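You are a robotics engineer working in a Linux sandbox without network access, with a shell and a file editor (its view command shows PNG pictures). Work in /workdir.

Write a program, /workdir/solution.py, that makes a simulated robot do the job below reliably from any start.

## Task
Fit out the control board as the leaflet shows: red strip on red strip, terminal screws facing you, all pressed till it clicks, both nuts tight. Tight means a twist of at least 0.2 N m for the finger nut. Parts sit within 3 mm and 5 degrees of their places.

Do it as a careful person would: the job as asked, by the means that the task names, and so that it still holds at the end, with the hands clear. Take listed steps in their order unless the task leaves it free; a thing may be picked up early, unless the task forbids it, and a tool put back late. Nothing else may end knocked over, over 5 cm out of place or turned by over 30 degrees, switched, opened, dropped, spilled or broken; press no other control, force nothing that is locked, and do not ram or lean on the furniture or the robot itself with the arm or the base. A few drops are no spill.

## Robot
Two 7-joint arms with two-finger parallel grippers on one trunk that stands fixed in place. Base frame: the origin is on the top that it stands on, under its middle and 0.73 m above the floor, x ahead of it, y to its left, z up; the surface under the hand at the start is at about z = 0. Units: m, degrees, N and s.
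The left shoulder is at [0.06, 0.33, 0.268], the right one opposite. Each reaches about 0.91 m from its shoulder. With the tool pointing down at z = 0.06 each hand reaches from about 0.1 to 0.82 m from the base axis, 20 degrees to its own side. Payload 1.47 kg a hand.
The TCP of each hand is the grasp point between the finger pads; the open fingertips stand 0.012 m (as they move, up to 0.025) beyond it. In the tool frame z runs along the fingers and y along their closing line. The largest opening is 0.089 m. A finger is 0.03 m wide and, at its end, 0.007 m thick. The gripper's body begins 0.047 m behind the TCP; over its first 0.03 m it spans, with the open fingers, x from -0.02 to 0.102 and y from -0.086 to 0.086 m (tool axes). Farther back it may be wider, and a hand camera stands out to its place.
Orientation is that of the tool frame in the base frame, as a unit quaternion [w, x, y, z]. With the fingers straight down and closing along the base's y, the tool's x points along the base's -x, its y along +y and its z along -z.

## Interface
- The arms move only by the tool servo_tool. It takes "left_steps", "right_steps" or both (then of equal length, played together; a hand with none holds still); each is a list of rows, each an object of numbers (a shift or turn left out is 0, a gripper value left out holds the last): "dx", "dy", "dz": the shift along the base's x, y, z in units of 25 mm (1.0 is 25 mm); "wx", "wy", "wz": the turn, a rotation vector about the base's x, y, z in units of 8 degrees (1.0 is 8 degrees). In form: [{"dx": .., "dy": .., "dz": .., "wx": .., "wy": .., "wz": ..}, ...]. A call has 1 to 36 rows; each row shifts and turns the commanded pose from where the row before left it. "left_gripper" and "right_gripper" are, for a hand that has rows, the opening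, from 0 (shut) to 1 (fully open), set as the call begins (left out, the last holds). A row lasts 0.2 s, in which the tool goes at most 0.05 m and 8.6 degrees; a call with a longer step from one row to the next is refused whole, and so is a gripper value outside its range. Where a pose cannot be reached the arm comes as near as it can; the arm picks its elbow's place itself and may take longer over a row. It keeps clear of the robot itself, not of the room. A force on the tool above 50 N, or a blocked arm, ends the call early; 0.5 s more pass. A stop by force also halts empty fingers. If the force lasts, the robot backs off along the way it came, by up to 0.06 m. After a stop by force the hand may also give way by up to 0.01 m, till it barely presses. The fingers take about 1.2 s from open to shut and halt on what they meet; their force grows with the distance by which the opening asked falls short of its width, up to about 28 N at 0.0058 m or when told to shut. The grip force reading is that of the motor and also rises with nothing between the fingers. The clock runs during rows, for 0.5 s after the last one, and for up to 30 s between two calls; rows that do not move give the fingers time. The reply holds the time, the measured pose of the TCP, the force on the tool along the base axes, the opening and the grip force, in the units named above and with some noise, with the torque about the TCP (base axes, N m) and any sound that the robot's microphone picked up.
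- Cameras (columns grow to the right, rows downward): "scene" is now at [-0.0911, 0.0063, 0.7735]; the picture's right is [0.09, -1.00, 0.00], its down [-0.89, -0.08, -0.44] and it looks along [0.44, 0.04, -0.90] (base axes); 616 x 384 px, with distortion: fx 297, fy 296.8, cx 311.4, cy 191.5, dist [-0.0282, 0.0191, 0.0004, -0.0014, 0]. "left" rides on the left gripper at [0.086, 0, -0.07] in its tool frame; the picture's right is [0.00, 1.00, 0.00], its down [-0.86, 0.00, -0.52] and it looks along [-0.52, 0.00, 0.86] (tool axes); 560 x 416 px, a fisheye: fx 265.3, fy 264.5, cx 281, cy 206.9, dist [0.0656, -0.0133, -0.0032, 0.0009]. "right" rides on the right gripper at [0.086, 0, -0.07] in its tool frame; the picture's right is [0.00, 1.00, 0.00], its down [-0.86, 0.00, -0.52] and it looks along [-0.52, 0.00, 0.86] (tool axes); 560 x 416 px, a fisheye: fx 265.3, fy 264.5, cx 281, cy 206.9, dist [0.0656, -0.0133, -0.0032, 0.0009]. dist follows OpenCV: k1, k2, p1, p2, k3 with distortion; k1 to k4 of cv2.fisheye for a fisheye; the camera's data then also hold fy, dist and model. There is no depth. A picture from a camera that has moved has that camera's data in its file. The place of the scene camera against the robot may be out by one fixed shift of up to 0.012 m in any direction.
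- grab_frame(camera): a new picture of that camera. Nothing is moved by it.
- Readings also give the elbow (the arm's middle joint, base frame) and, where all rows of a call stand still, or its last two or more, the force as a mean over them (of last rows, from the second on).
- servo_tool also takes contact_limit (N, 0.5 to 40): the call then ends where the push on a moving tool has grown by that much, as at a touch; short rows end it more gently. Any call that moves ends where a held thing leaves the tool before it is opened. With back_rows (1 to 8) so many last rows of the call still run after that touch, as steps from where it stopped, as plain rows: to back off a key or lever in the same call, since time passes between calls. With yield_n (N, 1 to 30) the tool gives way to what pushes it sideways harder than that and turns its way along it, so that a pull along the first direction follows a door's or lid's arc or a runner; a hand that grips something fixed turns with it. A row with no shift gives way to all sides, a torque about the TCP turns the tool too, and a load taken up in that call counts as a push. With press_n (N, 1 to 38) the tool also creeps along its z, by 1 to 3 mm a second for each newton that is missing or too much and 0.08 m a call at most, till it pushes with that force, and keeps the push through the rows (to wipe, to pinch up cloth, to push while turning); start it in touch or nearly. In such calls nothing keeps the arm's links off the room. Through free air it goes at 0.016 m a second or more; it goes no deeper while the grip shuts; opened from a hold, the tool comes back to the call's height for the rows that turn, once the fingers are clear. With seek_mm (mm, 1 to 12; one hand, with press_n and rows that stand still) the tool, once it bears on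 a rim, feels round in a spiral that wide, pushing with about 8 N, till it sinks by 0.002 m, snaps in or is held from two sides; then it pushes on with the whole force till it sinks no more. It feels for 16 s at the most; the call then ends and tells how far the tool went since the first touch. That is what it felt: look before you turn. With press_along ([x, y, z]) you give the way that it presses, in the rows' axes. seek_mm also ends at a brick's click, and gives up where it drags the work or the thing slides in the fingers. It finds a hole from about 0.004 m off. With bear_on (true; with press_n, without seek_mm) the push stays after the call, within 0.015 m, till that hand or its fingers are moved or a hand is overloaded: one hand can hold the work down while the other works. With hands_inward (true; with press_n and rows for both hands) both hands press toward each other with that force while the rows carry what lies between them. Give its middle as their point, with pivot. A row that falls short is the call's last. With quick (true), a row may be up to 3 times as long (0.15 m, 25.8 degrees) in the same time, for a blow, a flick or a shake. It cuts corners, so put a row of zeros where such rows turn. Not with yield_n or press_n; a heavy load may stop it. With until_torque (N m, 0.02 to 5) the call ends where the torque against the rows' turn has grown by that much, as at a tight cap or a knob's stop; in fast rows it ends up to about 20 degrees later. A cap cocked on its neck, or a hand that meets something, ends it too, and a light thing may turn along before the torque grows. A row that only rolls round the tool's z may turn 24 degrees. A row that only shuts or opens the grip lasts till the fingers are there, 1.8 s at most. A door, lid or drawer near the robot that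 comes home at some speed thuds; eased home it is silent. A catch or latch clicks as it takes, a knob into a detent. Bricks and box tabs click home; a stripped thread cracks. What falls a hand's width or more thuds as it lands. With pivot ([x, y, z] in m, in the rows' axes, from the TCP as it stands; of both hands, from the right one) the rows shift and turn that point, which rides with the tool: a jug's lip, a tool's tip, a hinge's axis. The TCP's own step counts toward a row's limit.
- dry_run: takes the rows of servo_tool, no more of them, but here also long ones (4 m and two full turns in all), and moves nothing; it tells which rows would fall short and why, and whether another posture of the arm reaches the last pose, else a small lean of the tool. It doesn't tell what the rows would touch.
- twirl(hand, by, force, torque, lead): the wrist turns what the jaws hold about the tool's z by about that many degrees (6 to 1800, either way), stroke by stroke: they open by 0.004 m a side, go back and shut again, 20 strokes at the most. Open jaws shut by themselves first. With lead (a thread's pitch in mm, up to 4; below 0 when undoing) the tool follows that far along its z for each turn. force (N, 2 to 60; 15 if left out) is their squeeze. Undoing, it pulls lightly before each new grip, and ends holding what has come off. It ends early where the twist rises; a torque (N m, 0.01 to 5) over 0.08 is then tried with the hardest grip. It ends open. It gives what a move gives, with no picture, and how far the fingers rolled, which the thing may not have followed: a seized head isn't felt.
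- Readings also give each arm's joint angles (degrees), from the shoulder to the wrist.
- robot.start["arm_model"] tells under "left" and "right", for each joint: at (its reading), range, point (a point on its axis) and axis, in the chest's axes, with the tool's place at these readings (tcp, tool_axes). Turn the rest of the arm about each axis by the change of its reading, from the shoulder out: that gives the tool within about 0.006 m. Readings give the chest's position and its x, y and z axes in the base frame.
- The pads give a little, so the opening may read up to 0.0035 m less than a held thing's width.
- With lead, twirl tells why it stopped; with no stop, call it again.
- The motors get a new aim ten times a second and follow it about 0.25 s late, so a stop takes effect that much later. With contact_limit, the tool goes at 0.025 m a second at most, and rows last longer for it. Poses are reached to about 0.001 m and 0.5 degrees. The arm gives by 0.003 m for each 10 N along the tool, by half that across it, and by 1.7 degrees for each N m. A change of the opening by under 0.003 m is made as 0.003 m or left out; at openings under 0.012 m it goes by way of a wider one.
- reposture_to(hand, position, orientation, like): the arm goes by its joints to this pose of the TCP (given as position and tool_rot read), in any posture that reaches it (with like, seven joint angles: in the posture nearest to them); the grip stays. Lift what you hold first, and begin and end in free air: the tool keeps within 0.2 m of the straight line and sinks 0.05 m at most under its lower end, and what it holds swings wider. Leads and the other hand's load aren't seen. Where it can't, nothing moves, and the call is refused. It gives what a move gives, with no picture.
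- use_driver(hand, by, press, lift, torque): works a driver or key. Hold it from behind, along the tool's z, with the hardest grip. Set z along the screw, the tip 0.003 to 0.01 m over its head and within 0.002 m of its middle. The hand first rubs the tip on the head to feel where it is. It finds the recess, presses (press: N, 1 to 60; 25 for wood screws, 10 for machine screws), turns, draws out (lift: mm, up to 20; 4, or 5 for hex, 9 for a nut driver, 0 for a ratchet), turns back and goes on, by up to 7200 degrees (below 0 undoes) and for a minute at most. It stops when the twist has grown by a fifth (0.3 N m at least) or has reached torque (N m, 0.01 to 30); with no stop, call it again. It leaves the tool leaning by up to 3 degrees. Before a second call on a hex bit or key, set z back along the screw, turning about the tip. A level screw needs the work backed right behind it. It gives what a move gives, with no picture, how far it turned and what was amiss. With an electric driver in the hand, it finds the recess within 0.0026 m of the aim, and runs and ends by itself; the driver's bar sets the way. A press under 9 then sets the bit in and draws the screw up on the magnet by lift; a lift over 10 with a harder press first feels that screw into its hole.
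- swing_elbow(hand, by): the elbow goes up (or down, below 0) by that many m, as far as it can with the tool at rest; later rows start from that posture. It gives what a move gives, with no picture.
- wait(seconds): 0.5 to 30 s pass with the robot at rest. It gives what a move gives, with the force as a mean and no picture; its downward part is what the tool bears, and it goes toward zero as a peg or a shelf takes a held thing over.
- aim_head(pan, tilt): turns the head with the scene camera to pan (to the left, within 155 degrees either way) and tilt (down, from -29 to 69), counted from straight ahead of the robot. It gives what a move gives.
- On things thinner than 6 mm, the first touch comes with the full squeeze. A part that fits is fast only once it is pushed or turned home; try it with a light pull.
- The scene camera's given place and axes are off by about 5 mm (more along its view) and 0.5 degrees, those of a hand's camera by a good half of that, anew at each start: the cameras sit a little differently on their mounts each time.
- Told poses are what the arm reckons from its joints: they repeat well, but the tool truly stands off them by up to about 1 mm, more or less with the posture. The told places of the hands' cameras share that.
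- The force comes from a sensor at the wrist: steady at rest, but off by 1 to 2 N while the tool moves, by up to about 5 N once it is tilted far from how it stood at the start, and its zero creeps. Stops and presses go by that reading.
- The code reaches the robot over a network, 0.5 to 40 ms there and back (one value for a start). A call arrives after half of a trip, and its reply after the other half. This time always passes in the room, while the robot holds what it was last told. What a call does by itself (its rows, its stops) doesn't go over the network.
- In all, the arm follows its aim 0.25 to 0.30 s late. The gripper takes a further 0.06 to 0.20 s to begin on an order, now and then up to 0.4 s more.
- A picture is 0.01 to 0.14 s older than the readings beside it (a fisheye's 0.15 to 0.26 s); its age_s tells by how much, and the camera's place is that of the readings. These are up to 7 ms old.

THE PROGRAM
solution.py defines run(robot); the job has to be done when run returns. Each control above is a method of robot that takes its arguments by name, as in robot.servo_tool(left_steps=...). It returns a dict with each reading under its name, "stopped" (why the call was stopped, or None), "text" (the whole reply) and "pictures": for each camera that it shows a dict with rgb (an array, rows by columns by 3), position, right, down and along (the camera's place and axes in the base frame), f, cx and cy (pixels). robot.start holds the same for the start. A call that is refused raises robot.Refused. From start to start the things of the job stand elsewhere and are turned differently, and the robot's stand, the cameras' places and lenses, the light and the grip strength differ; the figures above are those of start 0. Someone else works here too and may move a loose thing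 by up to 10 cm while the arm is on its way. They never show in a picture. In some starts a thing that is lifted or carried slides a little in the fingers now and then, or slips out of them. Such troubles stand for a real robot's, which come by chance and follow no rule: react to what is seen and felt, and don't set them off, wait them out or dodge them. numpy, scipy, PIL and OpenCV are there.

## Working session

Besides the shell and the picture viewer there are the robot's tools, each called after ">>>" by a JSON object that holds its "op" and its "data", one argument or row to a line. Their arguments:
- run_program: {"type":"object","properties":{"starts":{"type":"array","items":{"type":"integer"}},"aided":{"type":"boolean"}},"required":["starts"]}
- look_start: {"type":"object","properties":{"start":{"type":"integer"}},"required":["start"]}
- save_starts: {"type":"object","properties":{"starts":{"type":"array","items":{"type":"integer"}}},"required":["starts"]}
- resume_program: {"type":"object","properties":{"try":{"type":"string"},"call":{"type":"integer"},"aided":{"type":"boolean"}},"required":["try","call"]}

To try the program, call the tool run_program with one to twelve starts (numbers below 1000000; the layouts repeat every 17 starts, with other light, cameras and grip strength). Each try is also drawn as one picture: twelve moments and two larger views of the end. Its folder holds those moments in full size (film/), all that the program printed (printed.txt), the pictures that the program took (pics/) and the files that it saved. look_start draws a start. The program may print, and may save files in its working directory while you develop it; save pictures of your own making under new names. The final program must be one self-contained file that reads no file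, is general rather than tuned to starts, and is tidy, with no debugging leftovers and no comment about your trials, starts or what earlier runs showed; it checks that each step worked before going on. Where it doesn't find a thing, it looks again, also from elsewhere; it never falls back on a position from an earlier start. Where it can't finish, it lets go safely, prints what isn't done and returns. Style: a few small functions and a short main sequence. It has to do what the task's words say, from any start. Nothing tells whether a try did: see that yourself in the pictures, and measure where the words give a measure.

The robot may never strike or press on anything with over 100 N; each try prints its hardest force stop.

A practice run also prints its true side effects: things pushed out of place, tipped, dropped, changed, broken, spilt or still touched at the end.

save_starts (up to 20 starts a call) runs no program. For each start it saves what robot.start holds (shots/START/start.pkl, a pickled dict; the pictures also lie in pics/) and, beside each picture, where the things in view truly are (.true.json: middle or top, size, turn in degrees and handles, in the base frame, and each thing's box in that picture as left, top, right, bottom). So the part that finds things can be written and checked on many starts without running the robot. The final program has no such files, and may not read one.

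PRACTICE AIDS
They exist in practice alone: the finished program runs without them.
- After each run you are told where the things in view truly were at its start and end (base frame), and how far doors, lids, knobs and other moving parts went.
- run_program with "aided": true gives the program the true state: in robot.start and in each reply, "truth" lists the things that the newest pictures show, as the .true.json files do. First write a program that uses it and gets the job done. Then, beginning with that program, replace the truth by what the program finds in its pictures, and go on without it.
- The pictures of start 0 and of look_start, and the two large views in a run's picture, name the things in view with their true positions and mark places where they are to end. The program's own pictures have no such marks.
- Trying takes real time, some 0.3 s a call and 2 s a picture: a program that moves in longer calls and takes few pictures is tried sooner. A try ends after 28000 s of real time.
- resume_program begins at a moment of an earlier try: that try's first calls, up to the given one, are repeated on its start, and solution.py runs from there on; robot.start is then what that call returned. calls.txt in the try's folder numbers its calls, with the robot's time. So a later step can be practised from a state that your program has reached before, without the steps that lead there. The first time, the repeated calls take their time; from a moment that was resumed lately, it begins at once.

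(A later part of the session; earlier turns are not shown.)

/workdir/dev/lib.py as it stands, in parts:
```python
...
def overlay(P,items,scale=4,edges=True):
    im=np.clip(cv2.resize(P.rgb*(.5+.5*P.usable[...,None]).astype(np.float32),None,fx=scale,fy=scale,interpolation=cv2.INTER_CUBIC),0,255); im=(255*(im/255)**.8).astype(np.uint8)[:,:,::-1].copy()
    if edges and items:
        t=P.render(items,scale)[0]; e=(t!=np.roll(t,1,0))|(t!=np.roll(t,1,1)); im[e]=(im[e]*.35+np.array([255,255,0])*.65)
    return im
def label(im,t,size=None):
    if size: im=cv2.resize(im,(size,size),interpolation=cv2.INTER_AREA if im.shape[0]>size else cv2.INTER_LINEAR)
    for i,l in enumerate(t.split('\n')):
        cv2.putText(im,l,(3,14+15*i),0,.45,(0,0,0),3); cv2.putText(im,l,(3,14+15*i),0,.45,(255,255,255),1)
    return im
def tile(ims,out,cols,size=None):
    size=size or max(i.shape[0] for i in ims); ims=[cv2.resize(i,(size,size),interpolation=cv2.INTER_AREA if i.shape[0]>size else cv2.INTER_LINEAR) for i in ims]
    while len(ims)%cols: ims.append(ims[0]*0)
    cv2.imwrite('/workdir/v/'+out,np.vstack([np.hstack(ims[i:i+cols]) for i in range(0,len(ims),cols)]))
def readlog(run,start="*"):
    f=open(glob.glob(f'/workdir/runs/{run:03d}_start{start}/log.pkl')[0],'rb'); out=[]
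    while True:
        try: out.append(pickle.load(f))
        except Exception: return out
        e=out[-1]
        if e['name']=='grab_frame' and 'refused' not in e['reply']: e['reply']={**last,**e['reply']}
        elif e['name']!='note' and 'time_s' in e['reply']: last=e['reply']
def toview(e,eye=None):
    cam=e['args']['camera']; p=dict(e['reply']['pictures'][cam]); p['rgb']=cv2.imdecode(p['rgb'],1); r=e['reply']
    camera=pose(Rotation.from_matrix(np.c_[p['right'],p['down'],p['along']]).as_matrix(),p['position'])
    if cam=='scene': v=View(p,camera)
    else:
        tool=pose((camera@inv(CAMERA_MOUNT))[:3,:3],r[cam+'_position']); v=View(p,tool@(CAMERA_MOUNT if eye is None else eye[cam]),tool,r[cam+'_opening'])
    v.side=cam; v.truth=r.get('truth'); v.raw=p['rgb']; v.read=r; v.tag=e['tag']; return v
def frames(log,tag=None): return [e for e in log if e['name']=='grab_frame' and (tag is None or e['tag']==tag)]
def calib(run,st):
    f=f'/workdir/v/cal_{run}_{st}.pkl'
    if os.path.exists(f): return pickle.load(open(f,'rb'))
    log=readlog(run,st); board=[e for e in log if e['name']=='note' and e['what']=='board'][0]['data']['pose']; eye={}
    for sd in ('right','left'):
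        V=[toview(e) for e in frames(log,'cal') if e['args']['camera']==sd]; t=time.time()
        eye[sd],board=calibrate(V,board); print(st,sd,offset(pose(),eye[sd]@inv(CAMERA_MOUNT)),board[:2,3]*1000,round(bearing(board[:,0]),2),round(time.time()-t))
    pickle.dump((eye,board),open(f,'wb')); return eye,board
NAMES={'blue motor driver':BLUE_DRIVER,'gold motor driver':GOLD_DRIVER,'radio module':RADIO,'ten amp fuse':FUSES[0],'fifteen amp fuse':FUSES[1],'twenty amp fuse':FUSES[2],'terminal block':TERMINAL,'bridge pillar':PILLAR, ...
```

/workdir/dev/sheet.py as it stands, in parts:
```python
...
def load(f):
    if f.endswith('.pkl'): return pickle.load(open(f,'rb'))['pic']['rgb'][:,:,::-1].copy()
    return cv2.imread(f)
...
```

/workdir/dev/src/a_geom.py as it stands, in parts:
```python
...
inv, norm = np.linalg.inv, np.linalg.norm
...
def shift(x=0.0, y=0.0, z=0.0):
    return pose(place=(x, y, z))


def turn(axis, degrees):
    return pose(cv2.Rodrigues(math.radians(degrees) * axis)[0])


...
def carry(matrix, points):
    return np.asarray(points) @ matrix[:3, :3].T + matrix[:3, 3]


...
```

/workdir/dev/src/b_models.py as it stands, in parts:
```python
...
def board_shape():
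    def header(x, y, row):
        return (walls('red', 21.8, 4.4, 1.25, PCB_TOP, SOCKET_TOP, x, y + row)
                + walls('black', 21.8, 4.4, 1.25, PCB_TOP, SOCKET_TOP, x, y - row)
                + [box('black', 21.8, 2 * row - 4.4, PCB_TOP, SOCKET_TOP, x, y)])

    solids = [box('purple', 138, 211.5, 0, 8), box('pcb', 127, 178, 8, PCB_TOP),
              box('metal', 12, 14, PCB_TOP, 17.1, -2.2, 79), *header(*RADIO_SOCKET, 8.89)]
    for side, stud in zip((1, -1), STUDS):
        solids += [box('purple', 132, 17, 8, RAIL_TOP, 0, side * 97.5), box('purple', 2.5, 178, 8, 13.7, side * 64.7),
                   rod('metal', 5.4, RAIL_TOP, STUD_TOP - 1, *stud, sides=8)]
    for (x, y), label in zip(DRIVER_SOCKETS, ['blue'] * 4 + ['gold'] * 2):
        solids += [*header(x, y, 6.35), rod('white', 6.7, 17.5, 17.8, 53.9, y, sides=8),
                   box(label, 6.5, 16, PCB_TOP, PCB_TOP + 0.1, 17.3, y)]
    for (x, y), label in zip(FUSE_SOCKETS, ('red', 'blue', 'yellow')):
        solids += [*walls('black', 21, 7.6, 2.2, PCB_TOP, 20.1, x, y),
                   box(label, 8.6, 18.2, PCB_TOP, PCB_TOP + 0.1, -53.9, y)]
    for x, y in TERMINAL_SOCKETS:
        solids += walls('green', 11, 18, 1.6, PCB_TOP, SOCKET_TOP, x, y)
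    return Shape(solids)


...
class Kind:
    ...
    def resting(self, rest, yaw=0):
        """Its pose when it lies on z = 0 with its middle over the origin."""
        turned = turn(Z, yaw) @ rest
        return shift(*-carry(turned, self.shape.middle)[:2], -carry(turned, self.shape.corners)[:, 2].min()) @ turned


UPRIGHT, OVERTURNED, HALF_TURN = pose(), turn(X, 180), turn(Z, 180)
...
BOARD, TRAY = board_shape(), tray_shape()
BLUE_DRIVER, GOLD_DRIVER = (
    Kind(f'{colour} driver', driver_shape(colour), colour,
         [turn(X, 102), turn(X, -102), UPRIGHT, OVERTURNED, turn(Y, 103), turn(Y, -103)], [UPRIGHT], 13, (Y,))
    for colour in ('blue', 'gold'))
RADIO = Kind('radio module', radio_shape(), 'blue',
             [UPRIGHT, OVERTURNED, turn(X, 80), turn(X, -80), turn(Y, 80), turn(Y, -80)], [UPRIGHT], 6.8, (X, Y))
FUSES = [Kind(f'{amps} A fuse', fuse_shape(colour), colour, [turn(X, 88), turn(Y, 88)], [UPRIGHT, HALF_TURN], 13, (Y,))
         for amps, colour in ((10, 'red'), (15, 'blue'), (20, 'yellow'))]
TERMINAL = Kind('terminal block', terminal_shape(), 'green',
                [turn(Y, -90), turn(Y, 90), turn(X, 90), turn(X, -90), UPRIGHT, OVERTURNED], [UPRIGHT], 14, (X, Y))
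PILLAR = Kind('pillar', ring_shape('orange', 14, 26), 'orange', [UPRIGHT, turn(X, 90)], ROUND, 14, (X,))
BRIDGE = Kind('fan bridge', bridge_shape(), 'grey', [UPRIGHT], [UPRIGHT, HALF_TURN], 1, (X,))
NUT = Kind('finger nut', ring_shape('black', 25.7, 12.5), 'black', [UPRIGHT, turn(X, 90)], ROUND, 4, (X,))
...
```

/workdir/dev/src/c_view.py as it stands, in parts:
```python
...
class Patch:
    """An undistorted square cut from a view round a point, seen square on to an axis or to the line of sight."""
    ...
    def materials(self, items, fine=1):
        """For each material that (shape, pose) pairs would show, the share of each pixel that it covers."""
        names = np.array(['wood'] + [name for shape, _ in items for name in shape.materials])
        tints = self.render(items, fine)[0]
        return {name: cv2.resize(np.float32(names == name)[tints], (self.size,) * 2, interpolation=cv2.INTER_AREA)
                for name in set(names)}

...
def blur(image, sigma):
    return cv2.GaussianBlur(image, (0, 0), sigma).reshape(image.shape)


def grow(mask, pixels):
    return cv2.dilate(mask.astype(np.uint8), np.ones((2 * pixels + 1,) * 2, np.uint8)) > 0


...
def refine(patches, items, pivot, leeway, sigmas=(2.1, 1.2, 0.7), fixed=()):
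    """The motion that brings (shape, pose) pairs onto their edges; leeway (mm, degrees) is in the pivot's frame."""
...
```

View /workdir/v/a.png

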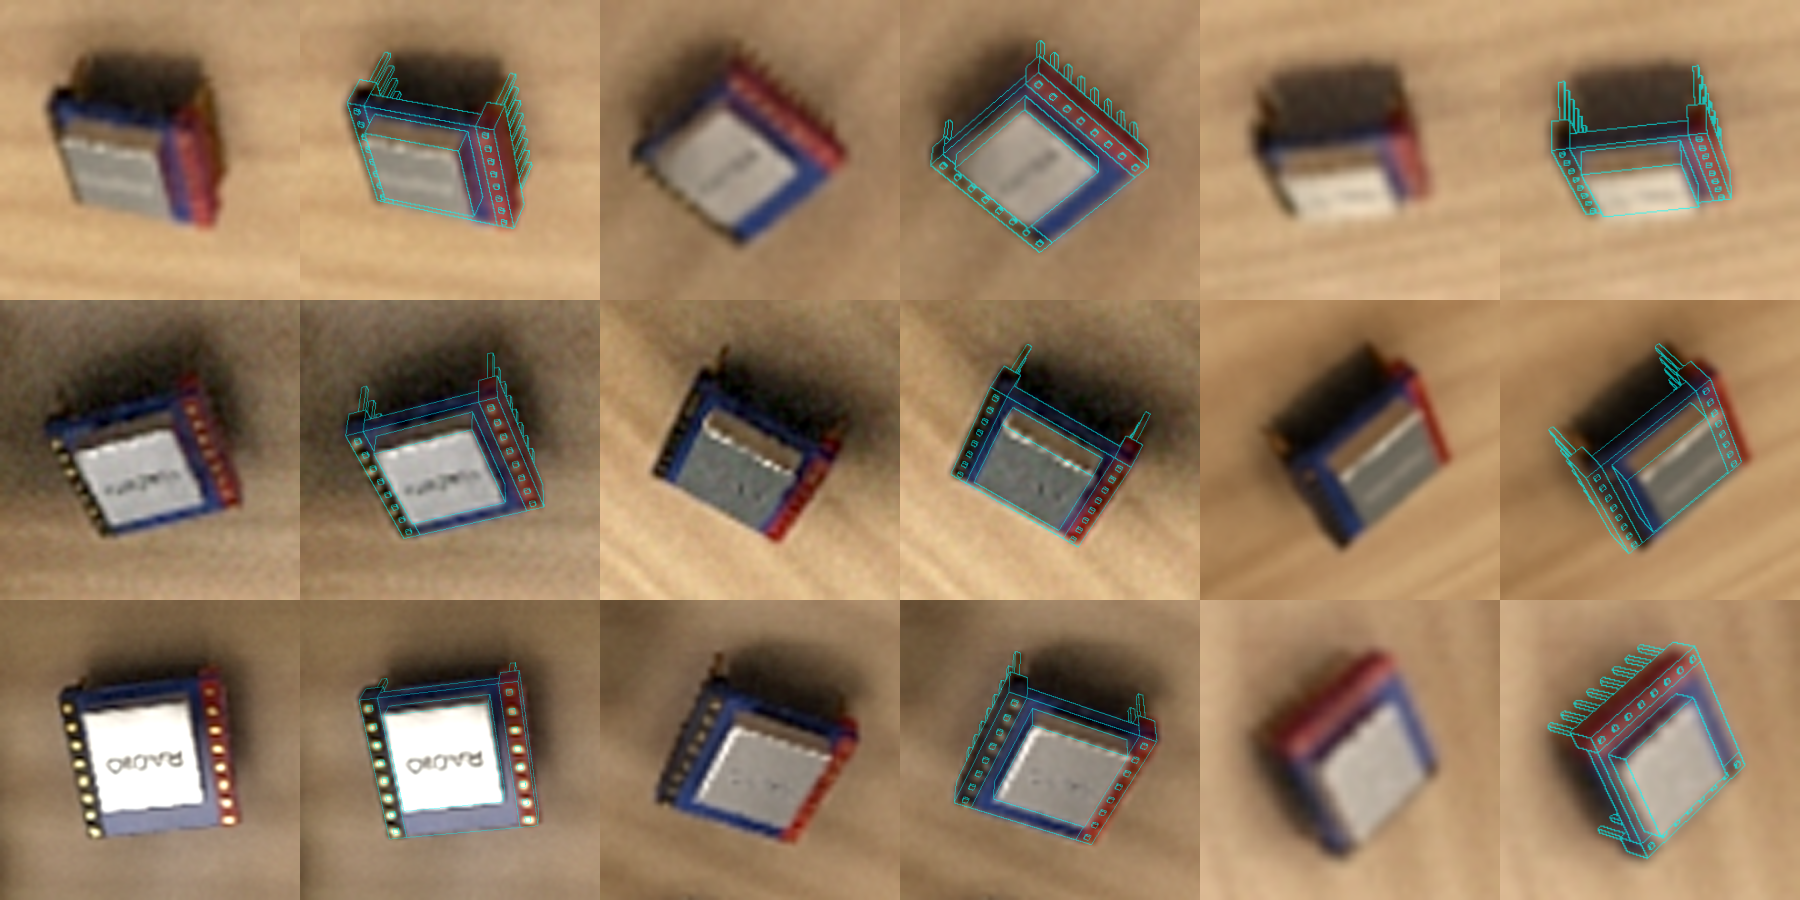

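>>> {"op": "run_program", "data": {
  "starts": [1,2,4,7,9,10,13,14,15],
  "aided": true
}}

```text
start 1: the program ran to its end; ended at 219 s after 153 calls; force stops 0; side effects: none; picture: runs/009_start1/film.png
truly, at the start (base frame, m): bridge pillar middle [0.133, 0.128, 0.013], turned 15.0 degrees; bridge pillar middle [0.53, 0.229, 0.013], turned -61.0 degrees; fan bridge middle [0.305, 0.201, 0.007], turned -14.0 degrees; blue motor driver middle [0.333, -0.334, 0.007], turned 79.0 degrees; blue motor driver middle [0.223, -0.073, 0.007], turned -131.0 degrees; blue motor driver middle [0.196, 0.099, 0.007], turned 123.0 degrees; blue motor driver middle [0.12, 0.07, 0.007], turned -134.0 degrees; gold motor driver middle [0.141, -0.255, 0.007], turned 64.0 degrees; gold motor driver middle [0.178, -0.062, 0.007], turned 43.0 degrees; radio module middle [0.309, 0.346, 0.007], turned -125.0 degrees; ten amp fuse middle [0.2, -0.317, 0.002], turned 148.0 degrees; fifteen amp fuse middle [0.393, -0.191, 0.006], turned -88.0 degrees; twenty amp fuse middle [0.482, -0.306, 0.002], turned -156.0 degrees; terminal block middle [0.189, 0.001, 0.006], turned 16.0 degrees; terminal block middle [0.435, 0.086, 0.006], turned -83.0 degrees; terminal block middle [0.301, -0.22, 0.006], turned -1.0 degrees
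truly, at the end (base frame, m): bridge pillar middle [0.133, 0.128, 0.013], turned 15.0 degrees; bridge pillar middle [0.53, 0.229, 0.013], turned -61.0 degrees; fan bridge middle [0.305, 0.201, 0.007], turned -14.0 degrees; blue motor driver middle [0.333, -0.334, 0.007], turned 79.0 degrees; blue motor driver middle [0.223, -0.073, 0.007], turned -131.0 degrees; blue motor driver middle [0.196, 0.099, 0.007], turned 123.0 degrees; blue motor driver middle [0.12, 0.07, 0.007], turned -134.0 degrees; gold motor driver middle [0.141, -0.255, 0.007], turned 64.0 degrees; gold motor driver middle [0.178, -0.062, 0.007], turned 43.0 degrees; radio module middle [0.309, 0.346, 0.007], turned -125.0 degrees; ten amp fuse middle [0.2, -0.317, 0.002], turned 148.0 degrees; fifteen amp fuse middle [0.393, -0.191, 0.006], turned -88.0 degrees; twenty amp fuse middle [0.482, -0.306, 0.002], turned -156.0 degrees; terminal block middle [0.189, 0.001, 0.006], turned 16.0 degrees; terminal block middle [0.435, 0.086, 0.006], turned -83.0 degrees; terminal block middle [0.301, -0.22, 0.006], turned -1.0 degrees
board 0.55979204 11214.083 [0.3468 0.0201 0.    ] 0.0
right [np.float64(-1.1), np.float64(-0.8), np.float64(-2.3)]
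left [np.float64(-0.9), np.float64(-0.7), np.float64(-2.2)]
end 219.3 272 24

start 2: the program ran to its end; ended at 231 s after 156 calls; force stops 0; side effects: none; picture: runs/009_start2/film.png
truly, at the start (base frame, m): bridge pillar middle [0.186, 0.311, 0.013], turned 124.0 degrees; bridge pillar middle [0.215, -0.042, 0.013], turned -108.0 degrees; fan bridge middle [0.373, 0.216, 0.007], turned -2.0 degrees; blue motor driver middle [0.29, -0.137, 0.007], turned -38.0 degrees; blue motor driver middle [0.421, -0.019, 0.007], turned -168.0 degrees; blue motor driver middle [0.24, -0.358, 0.007], turned 176.0 degrees; blue motor driver middle [0.11, 0.032, 0.007], turned 3.0 degrees; gold motor driver middle [0.426, -0.323, 0.007], turned 139.0 degrees; gold motor driver middle [0.175, -0.177, 0.007], turned 156.0 degrees; radio module middle [0.441, 0.29, 0.007], turned -88.0 degrees; ten amp fuse middle [0.19, -0.228, 0.002], turned -167.0 degrees; fifteen amp fuse middle [0.266, -0.247, 0.002], turned -51.0 degrees; twenty amp fuse middle [0.469, 0.04, 0.002], turned -28.0 degrees; terminal block middle [0.34, 0.137, 0.006], turned -7.0 degrees; terminal block middle [0.153, -0.248, 0.006], turned -31.0 degrees; terminal block middle [0.228, 0.048, 0.006], turned 2.0 degrees
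truly, at the end (base frame, m): bridge pillar middle [0.186, 0.311, 0.013], turned 124.0 degrees; bridge pillar middle [0.215, -0.042, 0.013], turned -108.0 degrees; fan bridge middle [0.373, 0.216, 0.007], turned -2.0 degrees; blue motor driver middle [0.29, -0.137, 0.007], turned -38.0 degrees; blue motor driver middle [0.421, -0.019, 0.007], turned -168.0 degrees; blue motor driver middle [0.324, -0.336, 0.007], turned 175.0 degrees; blue motor driver middle [0.11, 0.032, 0.007], turned 3.0 degrees; gold motor driver middle [0.426, -0.323, 0.007], turned 139.0 degrees; gold motor driver middle [0.175, -0.177, 0.007], turned 156.0 degrees; radio module middle [0.441, 0.29, 0.007], turned -88.0 degrees; ten amp fuse middle [0.19, -0.228, 0.002], turned -167.0 degrees; fifteen amp fuse middle [0.266, -0.247, 0.002], turned -51.0 degrees; twenty amp fuse middle [0.469, 0.04, 0.002], turned -28.0 degrees; terminal block middle [0.34, 0.137, 0.006], turned -7.0 degrees; terminal block middle [0.153, -0.248, 0.006], turned -31.0 degrees; terminal block middle [0.228, 0.048, 0.006], turned 2.0 degrees
board 0.5848158 12124.736 [0.3631 0.0153 0.    ] 0.0
right [np.float64(-1.1), np.float64(-0.8), np.float64(-2.2)]
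left [np.float64(-1.2), np.float64(-1.3), np.float64(-2.4)]
end 230.6 298 32

start 4: the program ran to its end; ended at 215 s after 154 calls; force stops 0; side effects: none; picture: runs/009_start4/film.png
truly, at the start (base frame, m): bridge pillar middle [0.407, 0.268, 0.013], turned 68.0 degrees; bridge pillar middle [0.437, 0.207, 0.013], turned -57.0 degrees; fan bridge middle [0.308, 0.327, 0.007], turned -4.0 degrees; blue motor driver middle [0.121, 0.109, 0.007], turned -128.0 degrees; blue motor driver middle [0.461, -0.175, 0.007], turned -89.0 degrees; blue motor driver middle [0.168, -0.195, 0.007], turned -88.0 degrees; blue motor driver middle [0.147, 0.043, 0.007], turned 103.0 degrees; gold motor driver middle [0.451, 0.144, 0.007], turned 172.0 degrees; gold motor driver middle [0.242, -0.013, 0.007], turned -51.0 degrees; radio module middle [0.173, 0.19, 0.007], turned -7.0 degrees; ten amp fuse middle [0.376, -0.057, 0.006], turned 73.0 degrees; fifteen amp fuse middle [0.185, -0.154, 0.002], turned -145.0 degrees; twenty amp fuse middle [0.075, 0.048, 0.002], turned -67.0 degrees; terminal block middle [0.206, 0.125, 0.006], turned -90.0 degrees; terminal block middle [0.449, 0.086, 0.006], turned 81.0 degrees; terminal block middle [0.41, -0.244, 0.006], turned 6.0 degrees
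truly, at the end (base frame, m): bridge pillar middle [0.407, 0.268, 0.013], turned 68.0 degrees; bridge pillar middle [0.437, 0.207, 0.013], turned -57.0 degrees; fan bridge middle [0.308, 0.327, 0.007], turned -4.0 degrees; blue motor driver middle [0.121, 0.109, 0.007], turned -128.0 degrees; blue motor driver middle [0.461, -0.175, 0.007], turned -89.0 degrees; blue motor driver middle [0.168, -0.195, 0.007], turned -88.0 degrees; blue motor driver middle [0.147, 0.043, 0.007], turned 103.0 degrees; gold motor driver middle [0.451, 0.144, 0.007], turned 172.0 degrees; gold motor driver middle [0.242, -0.013, 0.007], turned -51.0 degrees; radio module middle [0.173, 0.19, 0.007], turned -7.0 degrees; ten amp fuse middle [0.376, -0.057, 0.006], turned 73.0 degrees; fifteen amp fuse middle [0.185, -0.154, 0.002], turned -145.0 degrees; twenty amp fuse middle [0.075, 0.048, 0.002], turned -67.0 degrees; terminal block middle [0.206, 0.125, 0.006], turned -90.0 degrees; terminal block middle [0.449, 0.086, 0.006], turned 81.0 degrees; terminal block middle [0.41, -0.244, 0.006], turned 6.0 degrees
board 0.54232156 10762.465 [0.3417 0.1303 0.    ] 0.0
right [np.float64(-1.6), np.float64(-1.7), np.float64(-2.7)]
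left [np.float64(-1.1), np.float64(-1.0), np.float64(-2.0)]
end 214.6 275 22

start 7: the program ran to its end; ended at 225 s after 158 calls; force stops 0; side effects: none; picture: runs/009_start7/film.png
truly, at the start (base frame, m): bridge pillar middle [0.401, 0.255, 0.013], turned 89.0 degrees; bridge pillar middle [0.448, -0.037, 0.013], turned 97.0 degrees; fan bridge middle [0.183, 0.039, 0.007], turned 41.0 degrees; blue motor driver middle [0.187, -0.431, 0.007], turned -137.0 degrees; blue motor driver middle [0.251, -0.241, 0.007], turned -73.0 degrees; blue motor driver middle [0.327, -0.286, 0.007], turned 2.0 degrees; blue motor driver middle [0.166, -0.137, 0.007], turned -55.0 degrees; gold motor driver middle [0.284, -0.393, 0.007], turned -173.0 degrees; gold motor driver middle [0.262, -0.135, 0.007], turned 79.0 degrees; radio module middle [0.098, 0.176, 0.007], turned -54.0 degrees; ten amp fuse middle [0.44, -0.131, 0.002], turned 68.0 degrees; fifteen amp fuse middle [0.228, -0.129, 0.002], turned 76.0 degrees; twenty amp fuse middle [0.349, -0.487, 0.002], turned -85.0 degrees; terminal block middle [0.27, -0.316, 0.006], turned 49.0 degrees; terminal block middle [0.194, -0.19, 0.006], turned -39.0 degrees; terminal block middle [0.163, -0.261, 0.006], turned -125.0 degrees
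truly, at the end (base frame, m): bridge pillar middle [0.401, 0.255, 0.013], turned 89.0 degrees; bridge pillar middle [0.448, -0.037, 0.013], turned 97.0 degrees; fan bridge middle [0.183, 0.039, 0.007], turned 41.0 degrees; blue motor driver middle [0.251, -0.241, 0.007], turned -73.0 degrees; blue motor driver middle [0.327, -0.286, 0.007], turned 2.0 degrees; blue motor driver middle [0.166, -0.137, 0.007], turned -55.0 degrees; gold motor driver middle [0.284, -0.393, 0.007], turned -173.0 degrees; gold motor driver middle [0.262, -0.135, 0.007], turned 79.0 degrees; radio module middle [0.098, 0.176, 0.007], turned -54.0 degrees; ten amp fuse middle [0.44, -0.131, 0.002], turned 68.0 degrees; fifteen amp fuse middle [0.228, -0.129, 0.002], turned 76.0 degrees; twenty amp fuse middle [0.349, -0.487, 0.002], turned -85.0 degrees; terminal block middle [0.27, -0.316, 0.006], turned 49.0 degrees; terminal block middle [0.194, -0.19, 0.006], turned -39.0 degrees; terminal block middle [0.163, -0.261, 0.006], turned -125.0 degrees; finger nut middle [0.329, 0.184, 0.007], turned -52.0 degrees
board 0.60081464 13027.589 [ 0.359 -0.084  0.   ] 0.0
right [np.float64(-1.4), np.float64(-1.0), np.float64(-2.2)]
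left [np.float64(-1.2), np.float64(-1.2), np.float64(-2.7)]
end 224.6 287 22

start 9: the program ran to its end; ended at 228 s after 154 calls; force stops 0; side effects: none; picture: runs/009_start9/film.png
truly, at the start (base frame, m): bridge pillar middle [0.228, 0.007, 0.013], turned 13.0 degrees; bridge pillar middle [0.268, 0.241, 0.013], turned -92.0 degrees; fan bridge middle [0.093, 0.162, 0.007], turned -109.0 degrees; blue motor driver middle [0.505, -0.318, 0.007], turned 74.0 degrees; blue motor driver middle [0.45, -0.06, 0.007], turned 73.0 degrees; blue motor driver middle [0.093, -0.152, 0.007], turned -169.0 degrees; blue motor driver middle [0.222, 0.066, 0.007], turned 68.0 degrees; gold motor driver middle [0.147, -0.021, 0.007], turned -104.0 degrees; gold motor driver middle [0.233, -0.3, 0.007], turned -169.0 degrees; radio module middle [0.466, 0.069, 0.007], turned -120.0 degrees; ten amp fuse middle [0.202, -0.094, 0.002], turned -177.0 degrees; fifteen amp fuse middle [0.232, -0.038, 0.002], turned 15.0 degrees; twenty amp fuse middle [0.42, 0.097, 0.002], turned -162.0 degrees; terminal block middle [0.288, -0.192, 0.006], turned 165.0 degrees; terminal block middle [0.39, -0.325, 0.006], turned 115.0 degrees; terminal block middle [0.392, -0.116, 0.01], turned 99.0 degrees
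truly, at the end (base frame, m): bridge pillar middle [0.228, 0.007, 0.013], turned 13.0 degrees; bridge pillar middle [0.268, 0.241, 0.013], turned -92.0 degrees; fan bridge middle [0.093, 0.162, 0.007], turned -109.0 degrees; blue motor driver middle [0.45, -0.06, 0.007], turned 73.0 degrees; blue motor driver middle [0.093, -0.152, 0.007], turned -169.0 degrees; blue motor driver middle [0.222, 0.066, 0.007], turned 68.0 degrees; gold motor driver middle [0.147, -0.021, 0.007], turned -104.0 degrees; gold motor driver middle [0.233, -0.3, 0.007], turned -169.0 degrees; ten amp fuse middle [0.202, -0.094, 0.002], turned -177.0 degrees; fifteen amp fuse middle [0.232, -0.038, 0.002], turned 15.0 degrees; terminal block middle [0.288, -0.192, 0.006], turned 165.0 degrees; finger nut middle [0.52, 0.272, 0.007], turned 53.0 degrees; finger nut middle [0.251, 0.184, 0.007], turned -115.0 degrees; motor lead plug middle [0.187, 0.627, 0.005], turned -90.0 degrees; planet gear middle [0.252, -0.442, 0.006], turned -83.0 degrees
board 0.5874435 12349.324 [0.3379 0.033  0.    ] 0.0
right [np.float64(-1.3), np.float64(-0.9), np.float64(-2.1)]
left [np.float64(-1.6), np.float64(-1.3), np.float64(-2.6)]
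end 228.2 290 27

start 10: the program ran to its end; ended at 220 s after 154 calls; force stops 0; side effects: none; picture: runs/009_start10/film.png
truly, at the start (base frame, m): bridge pillar middle [0.336, 0.166, 0.013], turned -124.0 degrees; bridge pillar middle [0.182, 0.079, 0.013], turned 169.0 degrees; fan bridge middle [0.099, 0.183, 0.007], turned 176.0 degrees; blue motor driver middle [0.422, 0.001, 0.007], turned -178.0 degrees; blue motor driver middle [0.197, -0.132, 0.007], turned -137.0 degrees; blue motor driver middle [0.403, -0.257, 0.007], turned 19.0 degrees; blue motor driver middle [0.171, -0.321, 0.007], turned -166.0 degrees; gold motor driver middle [0.203, -0.202, 0.007], turned -34.0 degrees; gold motor driver middle [0.166, 0.038, 0.007], turned -1.0 degrees; radio module middle [0.235, 0.195, 0.007], turned 78.0 degrees; ten amp fuse middle [0.375, 0.05, 0.002], turned 143.0 degrees; fifteen amp fuse middle [0.166, -0.233, 0.002], turned 12.0 degrees; twenty amp fuse middle [0.103, -0.244, 0.002], turned -82.0 degrees; terminal block middle [0.423, 0.078, 0.006], turned 171.0 degrees; terminal block middle [0.244, -0.197, 0.006], turned 175.0 degrees; terminal block middle [0.407, -0.064, 0.006], turned 40.0 degrees
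truly, at the end (base frame, m): bridge pillar middle [0.336, 0.166, 0.013], turned -124.0 degrees; bridge pillar middle [0.182, 0.079, 0.013], turned 169.0 degrees; fan bridge middle [0.099, 0.183, 0.007], turned 176.0 degrees; blue motor driver middle [0.422, 0.001, 0.007], turned -178.0 degrees; blue motor driver middle [0.197, -0.132, 0.007], turned -137.0 degrees; blue motor driver middle [0.403, -0.257, 0.007], turned 19.0 degrees; blue motor driver middle [0.171, -0.321, 0.007], turned -166.0 degrees; gold motor driver middle [0.203, -0.202, 0.007], turned -34.0 degrees; gold motor driver middle [0.166, 0.038, 0.007], turned -1.0 degrees; radio module middle [0.235, 0.195, 0.007], turned 78.0 degrees; ten amp fuse middle [0.375, 0.05, 0.002], turned 143.0 degrees; fifteen amp fuse middle [0.166, -0.233, 0.002], turned 12.0 degrees; twenty amp fuse middle [0.103, -0.244, 0.002], turned -82.0 degrees; terminal block middle [0.423, 0.078, 0.006], turned 171.0 degrees; terminal block middle [0.244, -0.197, 0.006], turned 175.0 degrees; terminal block middle [0.407, -0.064, 0.006], turned 40.0 degrees
board 0.59256184 12583.288 [0.2947 0.0189 0.    ] 0.0
right [np.float64(-1.2), np.float64(-1.2), np.float64(-2.1)]
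left [np.float64(-1.1), np.float64(-1.1), np.float64(-2.6)]
end 219.5 287 24

start 13: the program ran to its end; ended at 227 s after 155 calls; force stops 0; side effects: none; picture: runs/009_start13/film.png
truly, at the start (base frame, m): bridge pillar middle [0.276, -0.034, 0.013], turned -113.0 degrees; bridge pillar middle [0.368, 0.166, 0.013], turned 89.0 degrees; fan bridge middle [0.161, 0.105, 0.007], turned -68.0 degrees; blue motor driver middle [0.225, -0.182, 0.007], turned 17.0 degrees; blue motor driver middle [0.461, -0.249, 0.007], turned -123.0 degrees; blue motor driver middle [0.164, -0.193, 0.007], turned -153.0 degrees; blue motor driver middle [0.542, -0.438, 0.007], turned -144.0 degrees; gold motor driver middle [0.25, -0.349, 0.007], turned -146.0 degrees; gold motor driver middle [0.227, -0.3, 0.007], turned 175.0 degrees; radio module middle [0.276, 0.004, 0.007], turned 85.0 degrees; ten amp fuse middle [0.166, -0.326, 0.002], turned -31.0 degrees; fifteen amp fuse middle [0.277, -0.405, 0.002], turned 52.0 degrees; twenty amp fuse middle [0.455, -0.146, 0.002], turned 136.0 degrees; terminal block middle [0.417, -0.041, 0.006], turned -55.0 degrees; terminal block middle [0.397, -0.326, 0.01], turned -36.0 degrees; terminal block middle [0.498, -0.398, 0.006], turned -77.0 degrees
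truly, at the end (base frame, m): bridge pillar middle [0.276, -0.034, 0.013], turned -113.0 degrees; bridge pillar middle [0.368, 0.166, 0.013], turned 89.0 degrees; fan bridge middle [0.161, 0.105, 0.007], turned -68.0 degrees; blue motor driver middle [0.225, -0.182, 0.007], turned 17.0 degrees; blue motor driver middle [0.461, -0.249, 0.007], turned -123.0 degrees; blue motor driver middle [0.164, -0.193, 0.007], turned -153.0 degrees; blue motor driver middle [0.542, -0.438, 0.007], turned -144.0 degrees; gold motor driver middle [0.25, -0.349, 0.007], turned -146.0 degrees; gold motor driver middle [0.227, -0.3, 0.007], turned 175.0 degrees; radio module middle [0.276, 0.004, 0.007], turned 85.0 degrees; ten amp fuse middle [0.166, -0.326, 0.002], turned -31.0 degrees; fifteen amp fuse middle [0.277, -0.405, 0.002], turned 52.0 degrees; twenty amp fuse middle [0.455, -0.146, 0.002], turned 136.0 degrees; terminal block middle [0.417, -0.041, 0.006], turned -55.0 degrees; terminal block middle [0.397, -0.326, 0.01], turned -36.0 degrees; terminal block middle [0.498, -0.398, 0.006], turned -77.0 degrees
board 0.57748216 12770.265 [ 0.3444 -0.1838  0.    ] 0.0
right [np.float64(-1.4), np.float64(-1.2), np.float64(-2.5)]
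left [np.float64(-1.6), np.float64(-1.2), np.float64(-2.4)]
end 227.4 289 27

start 14: the program ran to its end; ended at 215 s after 152 calls; force stops 0; side effects: none; picture: runs/009_start14/film.png
truly, at the start (base frame, m): bridge pillar middle [0.19, -0.017, 0.013], turned 176.0 degrees; bridge pillar middle [0.457, 0.042, 0.013], turned -63.0 degrees; fan bridge middle [0.342, 0.209, 0.007], turned -2.0 degrees; blue motor driver middle [0.177, -0.222, 0.007], turned -119.0 degrees; blue motor driver middle [0.262, -0.359, 0.007], turned 49.0 degrees; blue motor driver middle [0.463, -0.099, 0.007], turned -124.0 degrees; blue motor driver middle [0.533, -0.229, 0.007], turned -74.0 degrees; gold motor driver middle [0.101, -0.235, 0.007], turned -120.0 degrees; gold motor driver middle [0.201, -0.322, 0.007], turned -50.0 degrees; radio module middle [0.461, 0.09, 0.007], turned 20.0 degrees; ten amp fuse middle [0.24, -0.091, 0.002], turned -79.0 degrees; fifteen amp fuse middle [0.219, -0.23, 0.002], turned 122.0 degrees; twenty amp fuse middle [0.444, -0.141, 0.004], turned -34.0 degrees; terminal block middle [0.226, -0.039, 0.006], turned -55.0 degrees; terminal block middle [0.465, -0.204, 0.006], turned -96.0 degrees; terminal block middle [0.457, 0.002, 0.006], turned 106.0 degrees
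truly, at the end (base frame, m): bridge pillar middle [0.19, -0.017, 0.013], turned 176.0 degrees; bridge pillar middle [0.457, 0.042, 0.013], turned -63.0 degrees; fan bridge middle [0.342, 0.209, 0.007], turned -2.0 degrees; blue motor driver middle [0.177, -0.222, 0.007], turned -119.0 degrees; blue motor driver middle [0.262, -0.359, 0.007], turned 49.0 degrees; blue motor driver middle [0.463, -0.099, 0.007], turned -124.0 degrees; gold motor driver middle [0.101, -0.235, 0.007], turned -120.0 degrees; gold motor driver middle [0.201, -0.322, 0.007], turned -50.0 degrees; radio module middle [0.461, 0.09, 0.007], turned 20.0 degrees; ten amp fuse middle [0.24, -0.091, 0.002], turned -79.0 degrees; fifteen amp fuse middle [0.219, -0.23, 0.002], turned 122.0 degrees; twenty amp fuse middle [0.467, -0.161, 0.002], turned 104.0 degrees; terminal block middle [0.226, -0.039, 0.006], turned -55.0 degrees; terminal block middle [0.465, -0.204, 0.006], turned -96.0 degrees; terminal block middle [0.457, 0.002, 0.006], turned 106.0 degrees; finger nut middle [0.403, 0.352, 0.007], turned 8.0 degrees
board 0.5922233 12759.305 [0.3449 0.0186 0.    ] 0.0
right [np.float64(-1.4), np.float64(-1.3), np.float64(-2.8)]
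left [np.float64(-1.8), np.float64(-1.2), np.float64(-2.7)]
end 215.0 283 24

start 15: the program ran to its end; ended at 219 s after 155 calls; force stops 0; side effects: none; picture: runs/009_start15/film.png
truly, at the start (base frame, m): bridge pillar middle [0.464, 0.346, 0.013], turned 11.0 degrees; bridge pillar middle [0.146, 0.272, 0.013], turned 157.0 degrees; fan bridge middle [0.196, 0.16, 0.007], turned -149.0 degrees; blue motor driver middle [0.289, -0.119, 0.007], turned -17.0 degrees; blue motor driver middle [0.15, -0.016, 0.007], turned 168.0 degrees; blue motor driver middle [0.42, -0.045, 0.008], turned -122.0 degrees; blue motor driver middle [0.467, 0.106, 0.007], turned -148.0 degrees; gold motor driver middle [0.474, -0.214, 0.007], turned -41.0 degrees; gold motor driver middle [0.259, -0.203, 0.007], turned 9.0 degrees; radio module middle [0.328, 0.263, 0.007], turned 61.0 degrees; ten amp fuse middle [0.357, 0.15, 0.002], turned -32.0 degrees; fifteen amp fuse middle [0.39, -0.188, 0.006], turned -153.0 degrees; twenty amp fuse middle [0.351, -0.325, 0.002], turned 4.0 degrees; terminal block middle [0.218, -0.061, 0.006], turned 143.0 degrees; terminal block middle [0.289, -0.286, 0.006], turned 138.0 degrees; terminal block middle [0.472, -0.04, 0.006], turned -130.0 degrees
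truly, at the end (base frame, m): bridge pillar middle [0.464, 0.346, 0.013], turned 11.0 degrees; bridge pillar middle [0.146, 0.272, 0.013], turned 157.0 degrees; fan bridge middle [0.196, 0.16, 0.007], turned -149.0 degrees; blue motor driver middle [0.289, -0.119, 0.007], turned -17.0 degrees; blue motor driver middle [0.15, -0.016, 0.007], turned 168.0 degrees; blue motor driver middle [0.467, 0.106, 0.007], turned -148.0 degrees; gold motor driver middle [0.259, -0.203, 0.007], turned 9.0 degrees; radio module middle [0.328, 0.263, 0.007], turned 61.0 degrees; ten amp fuse middle [0.357, 0.15, 0.002], turned -32.0 degrees; fifteen amp fuse middle [0.39, -0.188, 0.006], turned -153.0 degrees; twenty amp fuse middle [0.351, -0.325, 0.002], turned 4.0 degrees; terminal block middle [0.218, -0.061, 0.006], turned 143.0 degrees; terminal block middle [0.289, -0.286, 0.006], turned 138.0 degrees; terminal block middle [0.472, -0.04, 0.006], turned -130.0 degrees; finger nut middle [0.202, 0.034, 0.007], turned -64.0 degrees; planet gear middle [0.252, -0.442, 0.006], turned -83.0 degrees
board 0.56632125 11746.163 [0.3505 0.0238 0.    ] 0.0
right [np.float64(-1.2), np.float64(-1.5), np.float64(-2.6)]
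left [np.float64(-1.5), np.float64(-1.2), np.float64(-2.4)]
end 218.7 277 20
```

```bash
cd /workdir/dev; export OMP_NUM_THREADS=1 OPENBLAS_NUM_THREADS=1; sed -n '5p;15p;25p' ../v/load.txt
sed -i 's/^PCB_TOP, SOCKET_TOP, RAIL_TOP, STUD_TOP = .*/PCB_TOP, SOCKET_TOP, RAIL_TOP, STUD_TOP = 10.4, 18.4, 14.4, 52.6/; s/138, 211.5, 0, 8), box(.pcb., 127, 178, 8,/138, 211.5, 0, 6.8), box('"'pcb'"', 127, 178, 6.8,/; s/PCB_TOP, 17.1,/PCB_TOP, 15.9,/; s/132, 17, 8, RAIL/132, 17, 6.8, RAIL/; s/178, 8, 13.7/178, 6.8, 12.5/; s/STUD_TOP - 1, \*stud/STUD_TOP, *stud/; s/17.5, 17.8, 53.9/16.3, 16.6, 53.9/; s/PCB_TOP, 20.1,/PCB_TOP, 18.9,/' src/b_models.py; grep -n "6.8\|15.9\|16.3\|18.9" src/b_models.py | head -20
rm -f ../v/cal_*
echo "RUNS=[(8,3),(8,5),(8,12)]+[(9,s) for s in (1,2,4,7,9,10,13,14,15)]" >> lib.py
cat > t_e.py <<'E'
from lib import *
k=int(sys.argv[1]); res=[]
for run,st in RUNS[k::2]:
    eye,board=calib(run,st); log=readlog(run,st)
    for a,e in zip(log,log[1:]):
        if a['name']=='note' and a['what']=='target':
            t=a['data']['t']; kind=NAMES.get(t['name'])
            if kind is None: continue
            v=toview(e,eye); c=np.array(t['centre'])
            now=[u for u in v.truth if u['name']==t['name'] and norm(np.array(u['centre'])-c)<.002]
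            if not now: print('moved',st,t['name']); continue
            y=t['yaw']; h={BLUE_DRIVER:[(turn(X,102),y+90),(turn(X,102),y-90),(turn(X,-102),y+90),(turn(X,-102),y-90)],RADIO:[(UPRIGHT,y-90)],BRIDGE:[(UPRIGHT,y+90)],PILLAR:[(UPRIGHT,0)],NUT:[(UPRIGHT,0)],TERMINAL:[(r,y+a) for r in TERMINAL.rests[:2] for a in (90,-90)]}
            h[GOLD_DRIVER]=h[BLUE_DRIVER]
            for f in FUSES: h[f]=[(f.rests[0],y+a) for a in (90,-90)]
            best=[]
            for r,yw in h[kind]:
                pl=kind.resting(r,yw); pl=shift(*(c-carry(pl,kind.shape.middle)))@pl
                Q=Patch(v,c,kind.shape.radius+.005,pitch=kind.shape.radius/110)
                mo,g=refine([Q],[(kind.shape,pl)],shift(*c),(1,1,.5,2,2,2),(1.2,.7)); best.append((g,mo@pl))
            g,f=max(best,key=lambda b:b[0]); res.append(dict(run=run,st=st,t=t,e=e,pose=f,gain=g))
pickle.dump(res,open(f'/workdir/v/res{k}.pkl','wb'))
E
python t_e.py 0 > /tmp/o0 & python t_e.py 1 > /tmp/o1; wait; cat /tmp/o0 /tmp/o1
```

```text
15:22:44 33 1202 0.39 0.40 0.36 2/158 2761
15:24:24 37 1901 2.30 0.93 0.55 3/164 2841
15:26:05 37 2033 1.85 1.18 0.68 1/164 2911
21:    solids = [box('purple', 138, 211.5, 0, 6.8), box('pcb', 127, 178, 6.8, PCB_TOP),
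22:              box('metal', 12, 14, PCB_TOP, 15.9, -2.2, 79), *header(*RADIO_SOCKET, 8.89)]
24:        solids += [box('purple', 132, 17, 6.8, RAIL_TOP, 0, side * 97.5), box('purple', 2.5, 178, 6.8, 12.5, side * 64.7),
27:        solids += [*header(x, y, 6.35), rod('white', 6.7, 16.3, 16.6, 53.9, y, sides=8),
30:        solids += [*walls('black', 21, 7.6, 2.2, PCB_TOP, 18.9, x, y),
61:    return Shape([box(colour, 18.3, 4, 6.5, 17), box(colour, 19, 5.1, 17, 18.9)]
107:             [UPRIGHT, OVERTURNED, turn(X, 80), turn(X, -80), turn(Y, 80), turn(Y, -80)], [UPRIGHT], 6.8, (X, Y))
3 right [ 0.935  2.363 -1.114 -0.405  0.137  0.195] [240.232 -29.688] -0.16 14
3 left [-2.707  0.424  0.459 -0.28  -0.347  0.23 ] [240.537 -30.087] -0.14 12
12 right [-2.189  1.587 -1.306 -0.252 -0.447  0.241] [ 289.962 -130.017] 0.1 10
12 left [ 0.796 -1.103 -3.975  0.272  0.188 -0.133] [ 290.746 -129.315] 0.24 9
2 right [ 2.879 -0.33  -2.629 -0.637  0.321  0.073] [339.603  20.639] -0.23 13
2 left [ 5.053 -1.613 -3.881  0.214  0.413  0.035] [340.133  20.592] 0.17 14
moved 2 blue motor driver
7 right [-0.798  0.877 -6.873  0.409 -0.244  0.32 ] [340.35  -79.588] -0.34 11
7 left [ 0.093 -1.337  1.823 -0.079 -0.065  0.041] [340.01  -79.768] 0.01 8
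10 right [ 0.6    1.163 -1.949 -0.298  0.036 -0.089] [290.324  20.208] 0.19 8
10 left [-3.255  0.246 -0.033  0.232 -0.329  0.04 ] [289.598  20.209] 0.3 13
14 right [ 0.365  0.271 -0.09  -0.292 -0.1    0.178] [339.711  19.642] -0.17 6
14 left [ 3.142  0.154 -7.689 -0.187  0.35   0.307] [340.103  19.778] -0.1 10
moved 14 twenty amp fuse
5 right [ 1.94   1.261 -0.863 -0.523  0.082 -0.049] [290.351 -29.928] 0.05 10
5 left [-0.403  0.793  6.38  -0.676 -0.48   0.058] [290.091 -30.285] -0.14 13
1 right [ 0.305 -0.443  4.501 -0.502 -0.333 -0.172] [340.517  19.956] 0.23 10
1 left [ 3.337 -0.483 -1.738 -0.421  0.243  0.015] [340.301  19.615] -0.13 11
4 right [-1.705 -0.213  0.036  0.273 -0.335 -0.084] [339.608 120.015] 0.01 9
4 left [ 2.291  1.857 -2.852 -0.21   0.234  0.369] [340.084 120.059] -0.49 10
9 right [ 3.987 -1.261 -3.649 -0.34   0.374 -0.09 ] [340.224  20.3  ] -0.2 16
9 left [-0.788 -0.857 -0.613  0.279 -0.108 -0.083] [339.769  19.684] -0.18 7
13 right [ 0.177  0.425 -2.879  0.243 -0.017 -0.213] [ 340.187 -179.413] 0.16 8
13 left [-1.388  1.725 -4.162 -0.301 -0.159 -0.016] [ 339.496 -180.589] -0.05 10
15 right [-1.292 -0.641  0.501 -0.104 -0.378 -0.146] [339.984  20.446] 0.22 8
15 left [-1.777 -0.639  1.199  0.085 -0.381 -0.218] [340.077  20.515] 0.16 8
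```

```bash
cd /workdir/dev; export OMP_NUM_THREADS=1 OPENBLAS_NUM_THREADS=1
cat > t_f.py <<'E'
from lib import *
import collections
res=pickle.load(open('/workdir/v/res0.pkl','rb'))+pickle.load(open('/workdir/v/res1.pkl','rb'))
D=collections.defaultdict(list); rng=np.random.default_rng(0); ims=[]
def take(name,px,n): 
    if len(px): D[name].append(px[rng.permutation(len(px))[:n]])
for r in res:
    eye,board=calib(r['run'],r['st']); v=toview(r['e'],eye); kind=NAMES[r['t']['name']]; mid=carry(r['pose'],kind.shape.middle)
    P=Patch(v,mid,kind.shape.radius+.01,pitch=kind.shape.radius/110); C=P.materials([(kind.shape,r['pose']),(BOARD,board)],2); own=P.materials([(kind.shape,r['pose'])],2)
    for m,c in own.items():
        if m!='wood': take(kind.name.split()[-1]+':'+m,P.rgb[(cv2.blur(c,(3,3))>(.85 if m not in('pin','red','screw') or kind in FUSES else .55))&(c>.8)&P.usable],60)
    if mid[2]-kind.resting(r['pose']*np.r_[1,1,1,0]+np.diag([0,0,0,1]))[2,3]<1 and r['t']['foot_top_z'][0]<.002 and kind is not BRIDGE:
        body=own['wood']<1; take('near:wood',P.rgb[grow(body,7)&~grow(body,2)&(C['wood']==1)&P.usable],60)
    if kind is NUT: ims+=[overlay(P,[],5),overlay(P,[(kind.shape,r['pose'])],5)]
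for run,st in RUNS:
    eye,board=calib(run,st)
    for e in frames(readlog(run,st),'cal')[:10]:
        v=toview(e,eye); P=Patch(v,carry(board,.015*Z),.14,pitch=.001); C=P.materials([(BOARD,board)],2)
        for m,c in C.items(): take('board:'+m,P.rgb[(cv2.blur(c,(3,3))>.9)&P.usable],40)
pickle.dump({k:np.vstack(v) for k,v in D.items()},open('/workdir/v/col.pkl','wb'))
tile(ims[:32],'b.png',8,200)
E
python t_f.py; cat > t_g.py <<'E'
from lib import *
D=pickle.load(open('/workdir/v/col.pkl','rb')); ims=[]
for k,px in sorted(D.items()):
    if len(px)<100: continue
    px=np.clip(px,0,300); im=np.full((220,220,3),255,np.uint8); lv=px.max(1)+25
    a,b=(px[:,0]-px[:,1])/lv,(px[:,1]-px[:,2])/lv; im[110,:]=200; im[:,110]=200
    for x,y,c in zip(a,b,px): cv2.circle(im,(int(110+x*130),int(110-y*130)),1,tuple(int(u) for u in np.clip(c[::-1],0,230)),-1)
    cv2.circle(im,(int(110+40/215*130),int(110-45/215*130)),6,(255,0,255),1)
    ims.append(label(im,f'{k} {len(px)}\nlev '+str(np.percentile(px.max(1),[3,25,50,75,97]).astype(int))))
tile(ims,'a.png',8,220)
E
python t_g.py
```

```text
(no output)
```

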